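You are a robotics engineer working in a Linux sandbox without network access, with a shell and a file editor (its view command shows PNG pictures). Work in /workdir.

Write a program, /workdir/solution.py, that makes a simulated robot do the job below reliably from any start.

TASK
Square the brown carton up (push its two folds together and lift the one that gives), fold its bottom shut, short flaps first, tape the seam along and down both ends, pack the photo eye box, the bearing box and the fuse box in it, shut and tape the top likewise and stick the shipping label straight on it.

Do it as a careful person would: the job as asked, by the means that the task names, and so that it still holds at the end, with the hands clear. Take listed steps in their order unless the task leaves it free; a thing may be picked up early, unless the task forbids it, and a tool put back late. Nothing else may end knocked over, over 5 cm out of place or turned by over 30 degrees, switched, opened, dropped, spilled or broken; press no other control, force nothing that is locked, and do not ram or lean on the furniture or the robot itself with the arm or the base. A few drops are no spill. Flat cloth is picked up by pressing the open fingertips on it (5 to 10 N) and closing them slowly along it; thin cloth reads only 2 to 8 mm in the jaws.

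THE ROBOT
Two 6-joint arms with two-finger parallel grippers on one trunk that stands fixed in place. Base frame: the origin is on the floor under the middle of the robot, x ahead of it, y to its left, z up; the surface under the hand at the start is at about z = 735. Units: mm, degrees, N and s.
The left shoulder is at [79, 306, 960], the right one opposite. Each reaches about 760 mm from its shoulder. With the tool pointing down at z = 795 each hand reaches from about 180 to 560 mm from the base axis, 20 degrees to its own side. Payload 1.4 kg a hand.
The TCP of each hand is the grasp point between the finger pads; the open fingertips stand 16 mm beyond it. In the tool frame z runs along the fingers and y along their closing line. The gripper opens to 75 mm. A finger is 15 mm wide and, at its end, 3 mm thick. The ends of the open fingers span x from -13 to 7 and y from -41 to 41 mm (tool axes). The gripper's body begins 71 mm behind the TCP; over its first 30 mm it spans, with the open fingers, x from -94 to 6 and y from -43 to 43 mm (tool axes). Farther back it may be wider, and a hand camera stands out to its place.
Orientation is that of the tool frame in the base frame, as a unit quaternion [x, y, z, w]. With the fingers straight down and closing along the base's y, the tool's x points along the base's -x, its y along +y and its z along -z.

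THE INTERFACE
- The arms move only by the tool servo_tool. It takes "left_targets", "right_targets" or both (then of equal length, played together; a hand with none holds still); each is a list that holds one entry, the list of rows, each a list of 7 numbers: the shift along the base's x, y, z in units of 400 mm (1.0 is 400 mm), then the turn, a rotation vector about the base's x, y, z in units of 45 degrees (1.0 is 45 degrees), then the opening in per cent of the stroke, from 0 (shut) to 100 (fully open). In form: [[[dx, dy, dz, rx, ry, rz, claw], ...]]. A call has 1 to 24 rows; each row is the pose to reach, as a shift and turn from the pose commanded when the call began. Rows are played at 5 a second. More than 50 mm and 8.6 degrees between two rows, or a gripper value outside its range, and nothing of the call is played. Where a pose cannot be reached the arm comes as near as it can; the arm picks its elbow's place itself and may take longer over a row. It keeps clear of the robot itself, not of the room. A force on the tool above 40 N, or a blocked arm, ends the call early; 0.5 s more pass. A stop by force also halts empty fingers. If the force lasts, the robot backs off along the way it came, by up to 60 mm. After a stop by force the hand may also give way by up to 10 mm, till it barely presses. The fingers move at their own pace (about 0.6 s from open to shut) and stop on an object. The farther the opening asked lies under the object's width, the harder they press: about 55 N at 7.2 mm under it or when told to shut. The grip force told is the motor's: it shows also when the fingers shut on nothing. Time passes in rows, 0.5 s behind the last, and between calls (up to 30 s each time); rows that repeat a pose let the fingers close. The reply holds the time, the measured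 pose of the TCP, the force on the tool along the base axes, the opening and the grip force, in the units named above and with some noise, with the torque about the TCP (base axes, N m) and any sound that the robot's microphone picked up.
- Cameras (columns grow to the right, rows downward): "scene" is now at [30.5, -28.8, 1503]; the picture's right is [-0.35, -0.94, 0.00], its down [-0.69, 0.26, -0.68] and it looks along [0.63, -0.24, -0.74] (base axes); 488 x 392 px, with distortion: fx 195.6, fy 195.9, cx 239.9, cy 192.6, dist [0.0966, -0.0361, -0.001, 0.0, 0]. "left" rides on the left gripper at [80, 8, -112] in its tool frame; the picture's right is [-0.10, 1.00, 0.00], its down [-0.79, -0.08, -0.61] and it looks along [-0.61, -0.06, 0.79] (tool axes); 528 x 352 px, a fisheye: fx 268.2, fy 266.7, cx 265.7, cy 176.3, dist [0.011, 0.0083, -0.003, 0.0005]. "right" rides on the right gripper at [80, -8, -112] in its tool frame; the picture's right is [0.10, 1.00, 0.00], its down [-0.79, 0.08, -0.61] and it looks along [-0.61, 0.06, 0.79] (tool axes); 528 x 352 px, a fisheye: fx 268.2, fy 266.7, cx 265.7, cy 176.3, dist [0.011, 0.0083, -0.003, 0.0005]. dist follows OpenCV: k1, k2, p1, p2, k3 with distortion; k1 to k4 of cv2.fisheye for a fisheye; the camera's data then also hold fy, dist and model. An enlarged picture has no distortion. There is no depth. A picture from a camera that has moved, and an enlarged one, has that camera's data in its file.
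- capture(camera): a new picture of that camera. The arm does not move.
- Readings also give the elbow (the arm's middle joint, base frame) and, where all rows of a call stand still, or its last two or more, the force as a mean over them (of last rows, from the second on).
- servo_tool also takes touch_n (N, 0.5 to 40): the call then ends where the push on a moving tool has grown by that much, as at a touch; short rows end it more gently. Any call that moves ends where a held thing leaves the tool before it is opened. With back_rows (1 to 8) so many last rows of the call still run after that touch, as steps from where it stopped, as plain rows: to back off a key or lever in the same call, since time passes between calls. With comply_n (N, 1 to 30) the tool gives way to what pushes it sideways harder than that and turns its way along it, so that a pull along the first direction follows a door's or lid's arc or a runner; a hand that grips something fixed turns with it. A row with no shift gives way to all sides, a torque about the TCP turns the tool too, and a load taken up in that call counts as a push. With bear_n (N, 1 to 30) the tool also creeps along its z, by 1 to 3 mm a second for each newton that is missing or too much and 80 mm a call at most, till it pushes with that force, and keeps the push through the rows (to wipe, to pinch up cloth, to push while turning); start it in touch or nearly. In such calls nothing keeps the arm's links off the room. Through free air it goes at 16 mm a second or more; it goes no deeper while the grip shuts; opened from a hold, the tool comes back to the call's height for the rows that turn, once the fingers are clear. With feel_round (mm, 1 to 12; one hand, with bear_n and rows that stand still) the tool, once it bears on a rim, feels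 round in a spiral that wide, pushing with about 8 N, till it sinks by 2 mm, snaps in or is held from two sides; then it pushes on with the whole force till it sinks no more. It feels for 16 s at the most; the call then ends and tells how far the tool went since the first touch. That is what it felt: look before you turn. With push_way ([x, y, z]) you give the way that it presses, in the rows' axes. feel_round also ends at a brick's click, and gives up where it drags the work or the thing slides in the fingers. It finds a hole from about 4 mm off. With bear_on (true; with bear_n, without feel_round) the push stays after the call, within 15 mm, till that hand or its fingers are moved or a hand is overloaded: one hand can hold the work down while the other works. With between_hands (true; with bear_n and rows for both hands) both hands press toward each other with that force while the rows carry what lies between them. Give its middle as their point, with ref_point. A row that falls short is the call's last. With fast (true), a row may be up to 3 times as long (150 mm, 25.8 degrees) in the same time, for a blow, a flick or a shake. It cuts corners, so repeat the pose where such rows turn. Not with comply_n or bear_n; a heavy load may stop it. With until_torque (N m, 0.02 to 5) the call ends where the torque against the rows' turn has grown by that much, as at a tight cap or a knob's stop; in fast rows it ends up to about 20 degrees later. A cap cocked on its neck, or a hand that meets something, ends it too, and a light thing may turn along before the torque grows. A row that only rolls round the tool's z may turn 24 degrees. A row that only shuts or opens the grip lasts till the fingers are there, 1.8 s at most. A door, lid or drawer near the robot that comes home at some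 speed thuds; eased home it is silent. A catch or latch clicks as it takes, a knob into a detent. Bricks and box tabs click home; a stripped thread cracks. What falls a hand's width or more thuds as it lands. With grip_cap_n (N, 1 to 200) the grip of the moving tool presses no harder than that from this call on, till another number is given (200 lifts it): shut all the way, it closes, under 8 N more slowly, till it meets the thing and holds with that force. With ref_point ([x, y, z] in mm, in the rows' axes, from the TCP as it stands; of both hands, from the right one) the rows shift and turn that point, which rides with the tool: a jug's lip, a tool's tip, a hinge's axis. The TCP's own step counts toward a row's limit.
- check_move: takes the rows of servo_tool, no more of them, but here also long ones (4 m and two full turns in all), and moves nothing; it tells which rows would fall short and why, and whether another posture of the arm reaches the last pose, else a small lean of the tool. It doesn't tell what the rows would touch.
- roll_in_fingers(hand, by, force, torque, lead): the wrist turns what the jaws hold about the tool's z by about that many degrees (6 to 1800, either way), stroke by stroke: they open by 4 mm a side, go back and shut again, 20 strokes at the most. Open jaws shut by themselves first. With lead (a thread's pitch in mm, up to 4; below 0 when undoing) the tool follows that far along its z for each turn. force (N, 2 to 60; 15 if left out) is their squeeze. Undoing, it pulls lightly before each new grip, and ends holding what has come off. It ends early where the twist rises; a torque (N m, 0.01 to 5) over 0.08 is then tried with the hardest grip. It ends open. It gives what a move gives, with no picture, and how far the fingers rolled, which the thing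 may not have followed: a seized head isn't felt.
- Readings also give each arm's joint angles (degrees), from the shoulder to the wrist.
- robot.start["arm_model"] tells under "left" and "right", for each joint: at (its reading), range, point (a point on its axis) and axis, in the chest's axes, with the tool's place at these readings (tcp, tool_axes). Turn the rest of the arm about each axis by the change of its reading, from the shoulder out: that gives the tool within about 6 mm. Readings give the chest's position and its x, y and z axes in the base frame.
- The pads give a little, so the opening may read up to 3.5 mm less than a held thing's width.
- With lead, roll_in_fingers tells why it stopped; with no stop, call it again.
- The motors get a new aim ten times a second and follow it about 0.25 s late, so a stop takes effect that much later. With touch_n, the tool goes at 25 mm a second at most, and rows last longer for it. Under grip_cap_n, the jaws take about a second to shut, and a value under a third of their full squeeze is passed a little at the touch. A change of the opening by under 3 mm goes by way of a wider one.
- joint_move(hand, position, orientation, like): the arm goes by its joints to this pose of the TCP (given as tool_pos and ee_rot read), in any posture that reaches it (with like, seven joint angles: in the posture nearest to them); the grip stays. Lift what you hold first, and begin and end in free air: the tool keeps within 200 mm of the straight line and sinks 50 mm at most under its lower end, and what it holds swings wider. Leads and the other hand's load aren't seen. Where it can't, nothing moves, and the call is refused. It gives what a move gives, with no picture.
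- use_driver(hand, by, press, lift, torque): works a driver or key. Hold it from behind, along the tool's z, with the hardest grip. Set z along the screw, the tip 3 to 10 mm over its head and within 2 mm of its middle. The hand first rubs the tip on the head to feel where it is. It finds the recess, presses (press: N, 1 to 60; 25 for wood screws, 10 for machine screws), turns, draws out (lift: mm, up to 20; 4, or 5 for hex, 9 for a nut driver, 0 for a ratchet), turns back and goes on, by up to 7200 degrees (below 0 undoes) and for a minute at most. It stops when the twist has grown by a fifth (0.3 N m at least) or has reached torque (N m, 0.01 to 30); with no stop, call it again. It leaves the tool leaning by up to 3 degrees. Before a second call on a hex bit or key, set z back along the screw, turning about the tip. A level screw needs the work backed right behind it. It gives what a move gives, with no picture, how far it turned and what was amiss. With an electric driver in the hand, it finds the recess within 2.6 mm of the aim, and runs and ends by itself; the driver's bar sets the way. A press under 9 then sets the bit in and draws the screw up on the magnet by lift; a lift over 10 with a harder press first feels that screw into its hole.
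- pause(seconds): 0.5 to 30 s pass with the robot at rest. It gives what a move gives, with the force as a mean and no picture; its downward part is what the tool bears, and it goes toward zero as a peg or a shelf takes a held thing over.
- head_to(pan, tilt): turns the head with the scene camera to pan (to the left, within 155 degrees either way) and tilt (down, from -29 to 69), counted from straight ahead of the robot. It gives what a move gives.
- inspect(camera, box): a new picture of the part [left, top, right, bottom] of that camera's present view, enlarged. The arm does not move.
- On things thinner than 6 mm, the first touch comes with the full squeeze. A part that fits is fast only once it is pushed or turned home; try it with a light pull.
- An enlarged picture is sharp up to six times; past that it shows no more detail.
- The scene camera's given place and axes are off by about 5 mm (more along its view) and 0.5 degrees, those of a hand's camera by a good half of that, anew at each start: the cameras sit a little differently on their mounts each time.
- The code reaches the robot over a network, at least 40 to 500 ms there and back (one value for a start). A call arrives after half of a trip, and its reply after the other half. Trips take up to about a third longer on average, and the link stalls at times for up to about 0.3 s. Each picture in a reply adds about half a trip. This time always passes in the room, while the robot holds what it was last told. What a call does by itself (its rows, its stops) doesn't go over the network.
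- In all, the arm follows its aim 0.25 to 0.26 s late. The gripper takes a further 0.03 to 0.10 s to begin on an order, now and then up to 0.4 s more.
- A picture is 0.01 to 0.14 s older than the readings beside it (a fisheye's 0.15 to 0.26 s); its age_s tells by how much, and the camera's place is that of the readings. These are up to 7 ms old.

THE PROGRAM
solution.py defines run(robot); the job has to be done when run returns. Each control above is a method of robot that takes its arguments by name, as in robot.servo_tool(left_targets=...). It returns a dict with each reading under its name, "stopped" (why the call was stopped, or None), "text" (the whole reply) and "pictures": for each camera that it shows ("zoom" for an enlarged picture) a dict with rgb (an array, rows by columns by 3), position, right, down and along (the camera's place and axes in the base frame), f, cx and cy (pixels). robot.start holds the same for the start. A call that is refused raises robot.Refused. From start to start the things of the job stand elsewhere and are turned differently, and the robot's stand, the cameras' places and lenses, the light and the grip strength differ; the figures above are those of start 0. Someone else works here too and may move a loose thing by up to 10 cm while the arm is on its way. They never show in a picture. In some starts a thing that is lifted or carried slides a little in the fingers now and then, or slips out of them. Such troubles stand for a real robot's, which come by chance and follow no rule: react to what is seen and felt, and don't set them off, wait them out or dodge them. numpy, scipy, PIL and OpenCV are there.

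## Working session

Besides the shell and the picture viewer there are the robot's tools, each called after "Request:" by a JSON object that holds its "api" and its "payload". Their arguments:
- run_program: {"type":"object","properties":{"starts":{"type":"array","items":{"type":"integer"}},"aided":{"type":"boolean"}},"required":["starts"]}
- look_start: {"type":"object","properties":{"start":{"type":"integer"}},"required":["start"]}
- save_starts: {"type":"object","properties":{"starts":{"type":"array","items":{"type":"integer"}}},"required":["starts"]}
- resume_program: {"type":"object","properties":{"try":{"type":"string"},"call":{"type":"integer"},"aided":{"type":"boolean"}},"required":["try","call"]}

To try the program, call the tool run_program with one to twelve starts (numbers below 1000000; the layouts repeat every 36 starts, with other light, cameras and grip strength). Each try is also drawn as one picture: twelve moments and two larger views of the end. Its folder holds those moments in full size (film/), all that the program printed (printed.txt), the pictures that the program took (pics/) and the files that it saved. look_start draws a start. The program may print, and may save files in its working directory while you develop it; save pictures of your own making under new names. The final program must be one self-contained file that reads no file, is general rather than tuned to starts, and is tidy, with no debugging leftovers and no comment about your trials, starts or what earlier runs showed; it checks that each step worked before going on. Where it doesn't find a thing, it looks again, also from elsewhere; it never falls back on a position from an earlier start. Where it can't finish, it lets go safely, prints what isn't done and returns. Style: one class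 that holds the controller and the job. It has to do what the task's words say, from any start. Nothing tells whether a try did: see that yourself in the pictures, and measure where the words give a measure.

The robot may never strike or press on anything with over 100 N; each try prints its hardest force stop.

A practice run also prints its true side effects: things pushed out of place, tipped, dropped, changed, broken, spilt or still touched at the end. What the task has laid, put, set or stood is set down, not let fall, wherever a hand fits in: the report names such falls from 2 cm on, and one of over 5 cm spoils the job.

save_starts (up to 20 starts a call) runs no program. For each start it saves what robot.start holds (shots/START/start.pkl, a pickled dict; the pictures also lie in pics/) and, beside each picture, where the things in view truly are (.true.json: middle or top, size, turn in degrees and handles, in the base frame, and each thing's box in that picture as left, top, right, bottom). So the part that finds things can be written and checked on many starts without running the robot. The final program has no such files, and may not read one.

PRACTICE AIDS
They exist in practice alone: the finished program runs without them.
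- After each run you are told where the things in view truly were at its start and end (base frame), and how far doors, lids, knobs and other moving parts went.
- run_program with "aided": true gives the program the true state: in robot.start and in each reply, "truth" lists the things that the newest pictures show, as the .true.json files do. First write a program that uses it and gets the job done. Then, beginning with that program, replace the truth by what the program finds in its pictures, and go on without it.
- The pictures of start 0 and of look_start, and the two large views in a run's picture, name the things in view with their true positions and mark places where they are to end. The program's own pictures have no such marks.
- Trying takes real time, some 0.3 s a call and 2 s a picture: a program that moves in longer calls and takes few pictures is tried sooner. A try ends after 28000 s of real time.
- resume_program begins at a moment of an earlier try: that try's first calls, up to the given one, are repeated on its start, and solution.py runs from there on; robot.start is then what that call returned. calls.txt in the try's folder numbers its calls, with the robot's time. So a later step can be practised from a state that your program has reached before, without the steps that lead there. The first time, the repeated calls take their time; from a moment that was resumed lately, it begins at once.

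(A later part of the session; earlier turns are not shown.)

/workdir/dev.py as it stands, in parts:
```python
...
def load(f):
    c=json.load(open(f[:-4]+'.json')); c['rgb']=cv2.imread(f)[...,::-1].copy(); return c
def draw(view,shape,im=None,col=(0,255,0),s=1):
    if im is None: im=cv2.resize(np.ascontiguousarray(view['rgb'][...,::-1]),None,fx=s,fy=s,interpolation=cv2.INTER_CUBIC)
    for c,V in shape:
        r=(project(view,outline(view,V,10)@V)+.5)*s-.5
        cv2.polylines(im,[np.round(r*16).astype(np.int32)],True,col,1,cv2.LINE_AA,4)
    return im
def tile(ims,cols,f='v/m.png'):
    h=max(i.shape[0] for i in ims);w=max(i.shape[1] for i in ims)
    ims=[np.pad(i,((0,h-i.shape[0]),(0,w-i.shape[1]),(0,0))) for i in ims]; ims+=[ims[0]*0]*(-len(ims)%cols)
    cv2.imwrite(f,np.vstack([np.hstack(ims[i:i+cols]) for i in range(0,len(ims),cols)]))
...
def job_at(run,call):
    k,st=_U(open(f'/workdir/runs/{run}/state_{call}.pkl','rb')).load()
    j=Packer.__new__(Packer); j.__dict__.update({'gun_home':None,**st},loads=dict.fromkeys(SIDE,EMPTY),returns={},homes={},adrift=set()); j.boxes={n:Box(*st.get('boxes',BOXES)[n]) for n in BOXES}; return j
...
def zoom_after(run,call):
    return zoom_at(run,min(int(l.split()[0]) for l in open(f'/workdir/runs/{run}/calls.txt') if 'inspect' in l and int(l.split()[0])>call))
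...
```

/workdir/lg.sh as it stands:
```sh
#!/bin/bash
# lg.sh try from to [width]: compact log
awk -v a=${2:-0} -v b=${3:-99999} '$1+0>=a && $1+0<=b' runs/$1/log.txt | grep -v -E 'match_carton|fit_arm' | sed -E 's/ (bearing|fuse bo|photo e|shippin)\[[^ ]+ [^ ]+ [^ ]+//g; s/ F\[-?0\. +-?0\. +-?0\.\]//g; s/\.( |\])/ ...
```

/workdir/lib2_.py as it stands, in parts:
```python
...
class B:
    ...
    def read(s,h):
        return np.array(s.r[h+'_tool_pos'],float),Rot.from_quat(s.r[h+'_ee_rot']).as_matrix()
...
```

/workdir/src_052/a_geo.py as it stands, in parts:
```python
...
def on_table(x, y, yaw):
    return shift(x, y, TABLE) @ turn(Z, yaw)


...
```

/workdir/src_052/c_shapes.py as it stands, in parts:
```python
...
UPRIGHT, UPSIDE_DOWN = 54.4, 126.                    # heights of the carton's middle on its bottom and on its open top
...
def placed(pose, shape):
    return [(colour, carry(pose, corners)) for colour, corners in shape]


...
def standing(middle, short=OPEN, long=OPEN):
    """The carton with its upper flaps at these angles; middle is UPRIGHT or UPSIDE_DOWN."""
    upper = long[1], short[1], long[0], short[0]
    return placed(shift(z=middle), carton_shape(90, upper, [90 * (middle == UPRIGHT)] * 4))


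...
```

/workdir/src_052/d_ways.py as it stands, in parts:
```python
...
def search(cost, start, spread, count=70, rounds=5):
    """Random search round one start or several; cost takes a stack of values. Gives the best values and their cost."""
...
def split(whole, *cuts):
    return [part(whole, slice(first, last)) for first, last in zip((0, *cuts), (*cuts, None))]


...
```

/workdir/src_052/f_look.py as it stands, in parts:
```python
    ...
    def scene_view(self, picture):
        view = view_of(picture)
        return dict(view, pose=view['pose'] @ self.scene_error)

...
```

View /workdir/v/m.png

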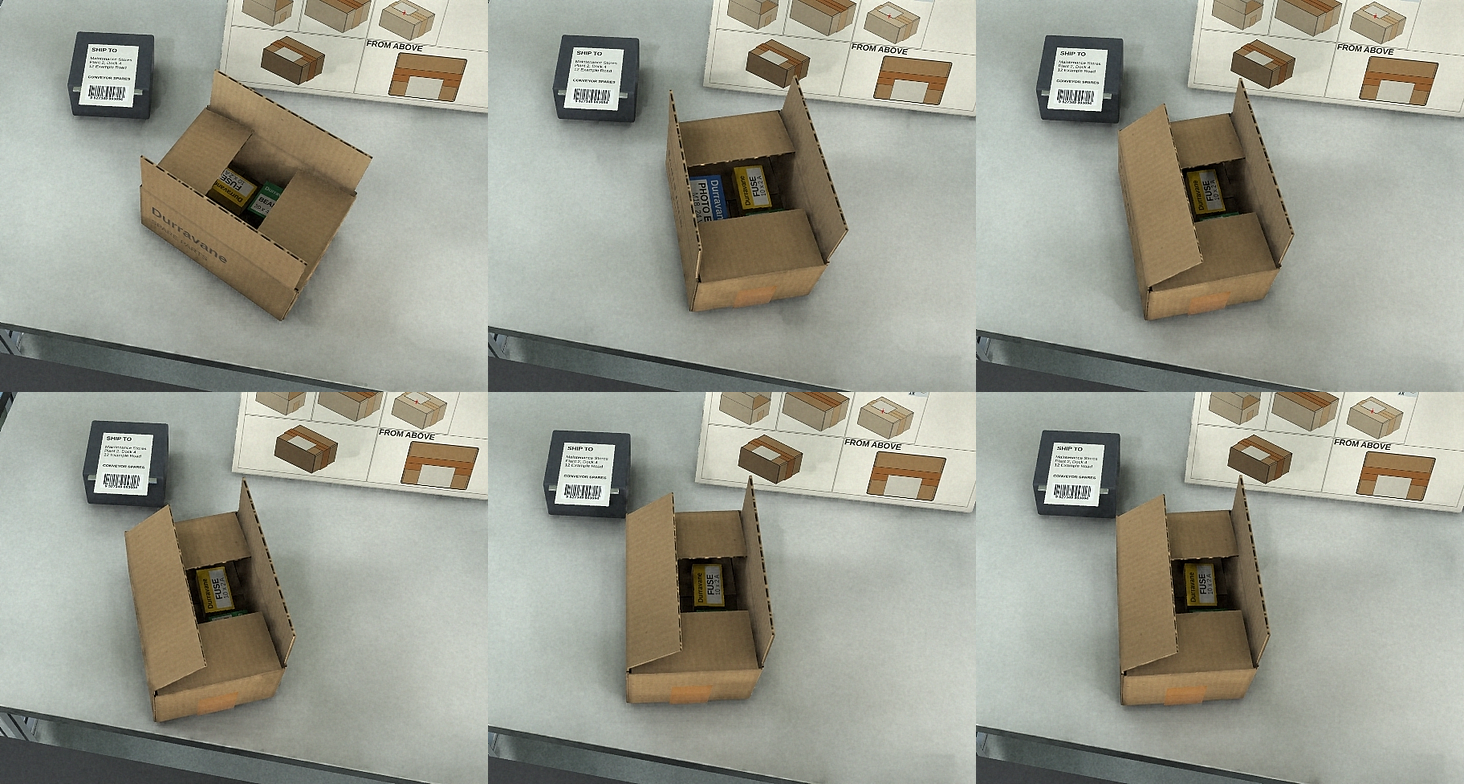

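```bash
cd /workdir; python - <<'E'
from dev import *
run='052_start132'
st=sorted(int(f.split('_')[-1][:-4]) for f in glob.glob(f'runs/{run}/state_*'))
j=job_at(run,st[-1])
ims=[]
for c,pl,long in ((376,(416.2,-56.6,16.1),(0,0)),(493,(405.3,-3.4,10.6),(50,0))):
    v=j.scene_view(load(zoom_after(run,c)))
    for near in (92,78):
        sh=placed(on_table(*pl),standing(UPRIGHT,(near,92),long))
        im=draw(v,sh[1::3],s=3); ims.append(im[230:1000,400:1120])
tile(ims,4)
E
for d in runs/05[12]_start*; do grep -E '^ *[0-9]+ +[0-9]+ +[0-9]+ follow: r \[.*\] e\[.*\| l .* w[1-4][0-9]$' $d/log.txt | grep -v F | grep -E ' (788|859|860)\.\]' | sed -E 's/ +/ /g; s/\[ /[/g; s/\.//g' | sed -E 's/.*follow: r \[[^]]*\] (e\[[^]]*\]) [^w]*(w[0-9]+) \| l \[[^]]*\] (e\[[^]]*\]) [^w]*(w[0-9]+)/r\1\2 l\3\4/' | tr '\n' ';'; echo " ${d##*start}"; done | head -30
```

```text
 104
 11
 26
 27
 3
 34
 43
 73
 76
 80
 84
 88
 110
 114
 118
 121
 123
 125
 126
 128
 129
 130
 132
 133
```

View /workdir/v/m.png

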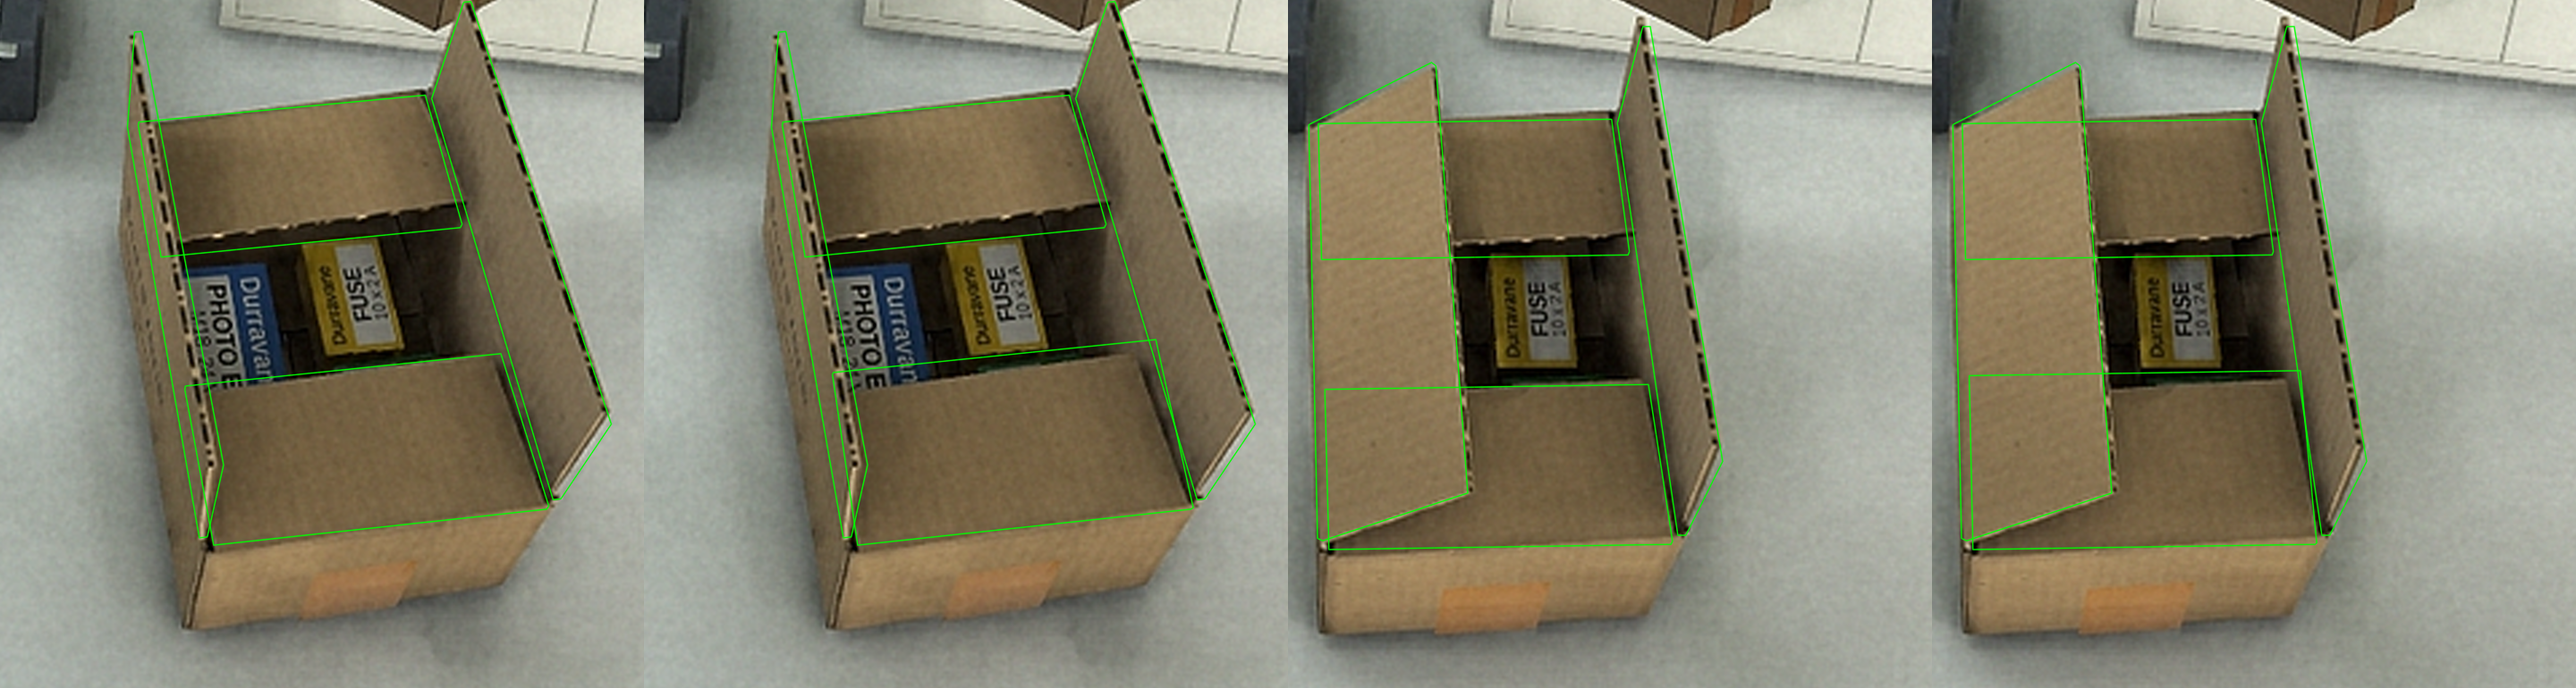

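```bash
cd /workdir; ./lg.sh 052_start132 268 331 150 | grep -E 'F\[0 0 -2|====|HIGH|let_go|confirm|trim|measure'; cat > c9.py <<'E'
import re,glob,sys
for d in sorted(glob.glob('runs/05[12]_start*')):
    L=open(d+'/log.txt').read().split('\n'); step=''; out=[]; last={}
    for l in L:
        if '====' in l: step=int(l.split('====')[1].split()[0])
        s=re.sub(r'\s+',' ',l).replace('[ ','[').replace('.]',']').replace('. ',' ')
        if step in (5,12) and re.search(r'follow: r .* \| l ',s):
            m=re.findall(r'(r|l) \[[^]]*\] e\[([^]]*)\] F\[[^]]*\] w(\d+)',s)
            out.append(f"{step}:"+' '.join(f"{h}z{e.split()[2]}w{w}" for h,e,w in m[::-1]))
        if step==9 and re.search(r'F\[-?0 -?0 -2\]',s): last=re.findall(r'follow: (.) .* e\[([^]]*)\]',s)[0]; n=len(out); out.append('P'+last[0]+last[1].replace(' ',','))
    k=max(i for i,o in enumerate(out) if o[0]=='P')
    print(d.split('start')[1].ljust(4),*[o for i,o in enumerate(out) if o[0]!='P' or i==k])
E
python c9.py
```

```text
 274 649 48 trim: [0 0 0] left [-1.2 0.5 0.6]
 275 651 48 l [390 -3 769] e[5 -11 11] F[0 0 -2] w48
 277 651 48 HIGH photo eye box q [-52.4 53.4 71.4 61.5 9.2 108 ] lag [0.2 1.2 1.1 0.4 0.2 0 ] local [9.9 18.5 45 -10.3 -16.1 178.4] Bw=92 bbf=90 brown
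 278 656 48 l [398 -0 769] e[4 -10 11] F[0 0 -2] w48
 280 660 48 ==== 10 pack the bearing box
 283 670 48 measure: 0 [392.9 -35.8 17.2] brown c[368, 36, 787]y18t90
 290 682 48 confirm: [-0.8 -0.4 0 ]
 291 684 48 let_go RuntimeError: the hand did not get round the bearing box
 296 698 48 ==== 10 pack the bearing box
 297 698 48 measure: 0 [403.2 -46.6 16.9] brown c[379, 26, 787]y17t90
 303 705 49 confirm: [1.6 -0.6 0.3]
 309 722 49 trim: [0 0 0] left [0.7 0.3 2.7]
 310 724 49 l [383 -85 763] e[5 -4 9] F[0 0 -2] w54
 312 729 49 ==== 11 pack the fuse box
 315 736 49 measure: 0 [402.7 -46.5 15.3] Bw=92 brown c[381, 27, 787]y16t90
 321 747 50 confirm: [1.2 0.8 -0.9]
 328 767 50 trim: [0 0 0] left [0.6 0.8 1.6]
 329 770 50 l [456 -64 756] e[-1 1 1] F[0 0 -2] w39
 331 774 50 ==== 12 fold the short flaps of the top
104  5:lz5w23 rz6w23 Pr-1,-0,-1 12:lz7w23 rz5w21
11   5:lz3w23 rz5w23 Pl2,-2,8 12:lz5w23 rz5w23
26   5:lz4w23 rz7w23 Pr1,-1,4
27   5:lz2w23 rz6w21 Pr-0,-0,3 12:lz6w23 rz3w23
3    5:lz5w23 rz6w23 Pr6,2,2 12:lz8w23 rz5w21
34   5:lz1w23 rz8w21 Pr-1,-0,-1 12:lz6w23 rz9w27
43   5:lz6w23 rz7w23 Pl-1,-2,7 12:lz6w23 rz5w23
73   5:lz1w23 rz5w23 Pl6,-13,12 12:lz4w23 rz10w37
76   5:lz5w23 rz9w23 Pr1,0,1 12:lz5w23 rz10w33
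80   5:lz2w23 rz3w21 Pl7,-15,17 12:lz7w23 rz6w29
84   5:lz5w23 rz7w23 Pr1,-1,-0 12:lz10w24 rz6w23
88   5:lz4w23 rz6w21 Pl2,-1,2 12:lz5w22 rz6w23
110  5:lz6w23 rz7w23 Pl1,-2,2 12:lz8w23 rz8w23
114  5:lz3w23 rz9w23 Pr-2,-1,0 12:lz3w23 rz8w23
118  5:lz3w23 rz6w20 Pl-2,-2,2 12:lz7w23 rz5w20
121  5:lz2w23 rz4w22 Pr-1,-1,0 12:lz8w23 rz6w23
123  5:lz4w23 rz7w23 Pr-0,-1,-1 12:lz7w23 rz3w23
125  5:lz4w23 rz4w22 Pl7,-14,12 12:lz3w23 rz5w22
126  5:lz3w23 rz8w23 Pr1,-1,-1 12:lz6w23 rz7w23
128  5:lz2w23 rz7w21 Pr-0,-1,0 12:lz4w23 rz5w23
129  5:lz1w23 rz4w24 Pl9,-19,17 12:lz7w23 rz12w35
130  5:lz2w23 rz6w23 Pl-3,-2,3 12:lz6w23 rz4w21
132  5:lz6w23 rz6w23 Pl4,-10,11 12:lz11w35 rz6w21
133  5:lz1w23 rz7w26 Pl0,-1,2 12:lz8w23 rz4w22
```

```bash
cd /workdir && wc -l src/*.py && cat src/h_pack.py
```

```text
   158 src/a_geo.py
   186 src/b_see.py
   155 src/c_shapes.py
   478 src/d_ways.py
   301 src/e_arms.py
   258 src/f_look.py
   500 src/g_job.py
   161 src/h_pack.py
  2197 total
    def packing_options(self, name):
        """For each hand and grip that fit in the carton: both, the packing and the picking."""
        box, options = self.boxes[name], []
        for lean in (0, 6, -6, 12, -12, 18, -18, 24):
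            grips = [box_grip(box, lean, x) for x in (0, 8, -8, 16, -16) if abs(x) < box.long / 4]
            fits = [(min(cost for cost, _ in action), k, action) for k, action in enumerate(packing(box, grip) for grip in grips) if action]
            if fits:
                _, k, action = min(fits)
                options += [(hand, grips[k], action, picking(box, grips[k], askew=False)) for hand in SIDE]
        return options

    def pick_costs(self, name, works):
        """A function of the carton's places that gives the cost of each of these works that pick a thing up."""
        place, hull, costs, middles = self.places.pop(name), bounds(self.shape), [], []
        for hand, action in works:
            rates = self.rate(hand, action, place)
            for k in np.argsort(rates)[:3]:
                whole = moved(on_table(*place), chain(action[k][1]))
                balls, radii = self.arm_balls(self.posture(hand, whole.poses)[1], whole.widths, np.vstack([FINGER_BALLS, HAND_BALLS]))
                costs.append(rates[k])
                middles.append(balls)
        self.places[name] = place

        def cost(places):
            gaps = gap(carry(inverse(on_table(*places.T))[:, None, None], np.array(middles)), hull) - radii
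            return (costs + dread(gaps.min((-1, -2)), 7)).reshape(len(places), len(works), -1).min(-1)
        return cost

    def packing_costs(self, name, options):
        """A function of the carton's places: the costs of the options, and last that of laying the box elsewhere first."""
        box = self.boxes[name]
        straight = self.pick_costs(name, [(hand, pick) for hand, _, _, pick in options])
        anyhow = self.pick_costs(name, [(hand, picking(box, grip)) for hand, grip in box_grips(box)])

        def cost(places):
            packs = np.column_stack([self.effort([(hand, action)], places, boxes=0) for hand, _, action, _ in options])
            return np.column_stack([packs + straight(places), packs.min(1) + 9 + np.minimum(anyhow(places).min(1), 25)])
        return cost

    def place_for_packing(self, first):
        """Moves the carton to where the boxes that are left, and most of all the first, are easily packed."""
        costs = {name: self.packing_costs(name, self.packing_options(name)) for name in BOXES if name in self.places}
        self.bring([], self.facing(-40)[2],
                   lambda places, _: sum(cost(places).min(1) * (1 if name == first else .6) for name, cost in costs.items()))

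    def pack(self, name):
        """Packs a box; one that no hand can take straight to the carton is first laid within reach."""
        for attempt in range(6):
            self.measure()
            if name in self.homes and self.seen_inside(name):
                return
            for other in {name} | set(BOXES) & set(self.places):
                self.refind(other)
            options = self.packing_options(name)
            costs = self.packing_costs(name, options)(self.places['carton'][None])[0]
            if costs.min() > 7 and attempt % 3 == 0:
                self.place_for_packing(name)
            elif costs.argmin() == len(options):
                hand, _, _, pick = min(options, key=lambda option: self.effort([option[::2]], self.places['carton']))
                self.shift_box(name, lambda spots: self.effort([(hand, pick)], spots))
            else:
                break
        else:
            raise RuntimeError(f'the {name} is out of reach')
        hand, grip, action, pick = options[self.choose(costs[:-1])]
        with self.reaching_for(name) as place:
            pick = self.plan(hand, pick, place)
        self.grasp(hand, name, pick, grip)
        if self.opening(hand) > self.boxes[name].wide + 4:
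            raise RuntimeError(f'the {name} lies askew in the fingers')
        self.set_down(hand, name, self.plan(hand, action, load=self.loads[hand]))

    def label_options(self):
        """The grips that peel best, each for both halves of the top: their own cost, the hand, the grip and the label's frame."""
        grips = [(cost, hand, label_grip(*style)) for hand in SIDE
                 for cost, style in styles({0: 0, 20: .5, -20: .5, 38: 1.5, -38: 1.5, 52: 4, -52: 4}, {90: 0, -90: 0})]
        peels = self.pick_costs('label', [(hand, peeling(grip)) for _, hand, grip in grips])(NOWHERE)[0]
        return [(*grips[k], shift(0, side, UPRIGHT + HALF_HEIGHTS[0] + BOARD))
                for k in np.argsort(peels + [cost for cost, _, _ in grips])[:10] for side in (30, -30)]

    def lay_label(self):
        """One hand peels the label off and lays it on; the other holds its far end till the fingers are out."""
        def holder(hand, stick):
            return [corners for joints in self.posture(hand, chain(stick[2:]).poses[[0, -1]])[0] for corners in self.arm_blocks(hand, joints)]

        def option_costs(places):
            return peels(places).T + [cost + self.effort([(hand, sticking(frame, grip))], places) for cost, hand, grip, frame in options]

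        def wishes(places, _):
            pins = {hand: self.effort([(OTHER[hand], pinning(options[0][3] @ shift(y=-30))[::4])], places) for hand in SIDE}
            return (option_costs(places) + [pins[hand] for _, hand, _, _ in options]).min(0)
        self.measure()
        if self.label_on_top() is not None:
            return
        self.refind('label')
        options = self.label_options()
        peels = self.pick_costs('label', [(hand, peeling(grip)) for _, hand, grip, _ in options])
        self.facing(0)
        self.bring([], 0, wishes, by_flap=False)
        place = self.places['carton']
        costs = option_costs(place[None])[:, 0]
        for k in np.nonzero(costs < 60)[0]:
            _, hand, grip, frame = options[k]
            blocks = holder(hand, self.plan(hand, sticking(frame, grip)))
            costs[k] += min(self.rate(OTHER[hand], pinning(frame), place, blocks=blocks).min(), 60 - costs[k])
        _, hand, grip, frame = options[self.choose(costs)]
        with self.reaching_for('label') as place:
            peel = {hand: self.plan(hand, peeling(grip), place)}
        stick = {hand: self.plan(hand, sticking(frame, grip))}
        pin = {OTHER[hand]: self.plan(OTHER[hand], pinning(frame), blocks=holder(hand, stick[hand]))}
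        self.approach(peel)
        self.phase(peel, 1, 10, 2)
        if length(self.miss(hand, peel[hand][1])) > 12:
            raise RuntimeError('the hand does not get to the label')
        self.phase(peel, 2, hold=5)
        self.phase(peel, 3, 7)
        self.approach(stick)
        self.phase(stick, 1, 6, 2)
        self.approach(pin)
        self.phase(stick, 2, 6, 2)
        self.phase(stick, 3, hold=3)
        self.phase(stick, 4, 8)
        self.phase(pin, 1)
        self.measure()
        if self.label_on_top() is None:
            raise RuntimeError('the label is not on the carton')

    def press_label(self):
        self.measure()
        place = self.label_on_top()
        if place is None:
            raise RuntimeError('the label is not on the carton')
        action = dabbing(shift(*place[:2], UPRIGHT + HALF_HEIGHTS[0] + BOARD) @ turn(Z, place[2]))
        hand = min(SIDE, key=lambda hand: self.effort([(hand, action)], self.places['carton']))
        self.approach({hand: self.plan(hand, action)}, 14)
        self.measure()
        place = self.label_on_top()
        if place is None or abs(place[2]) > 10:
            raise RuntimeError('the label does not lie straight')

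    def steps(self):
        shut = [('fold the short flaps', self.fold_short_flaps), ('fold the long flaps and tape the seam', self.tape_shut)]
        return [('find the things', self.survey), ('locate the hands', self.calibrate), ('make room', self.clear_table),
                ('square the carton up', self.square_up), ('stand it bottom up', self.stand_up), *((f'{name} of the bottom', step) for name, step in shut),
                ('lay it on end', self.lay_on_end), ('set it upright', self.set_upright),
                *((f'pack the {name}', lambda name=name: self.pack(name)) for name in BOXES),
                *((f'{name} of the top', step) for name, step in shut),
                ('put the tape gun back', self.return_gun), ('lay the label on', self.lay_label), ('press the label on', self.press_label)]

    def run(self):
        steps = self.steps()
        try:
            while steps:
                self.retry(steps[0][1], tries=6)
                del steps[0]
        except (RuntimeError, self.robot.Refused) as trouble:
            print(f'Stopped: {trouble}. Not done:', '; '.join(name for name, _ in steps))


def run(robot):
    Packer(robot).run()
```

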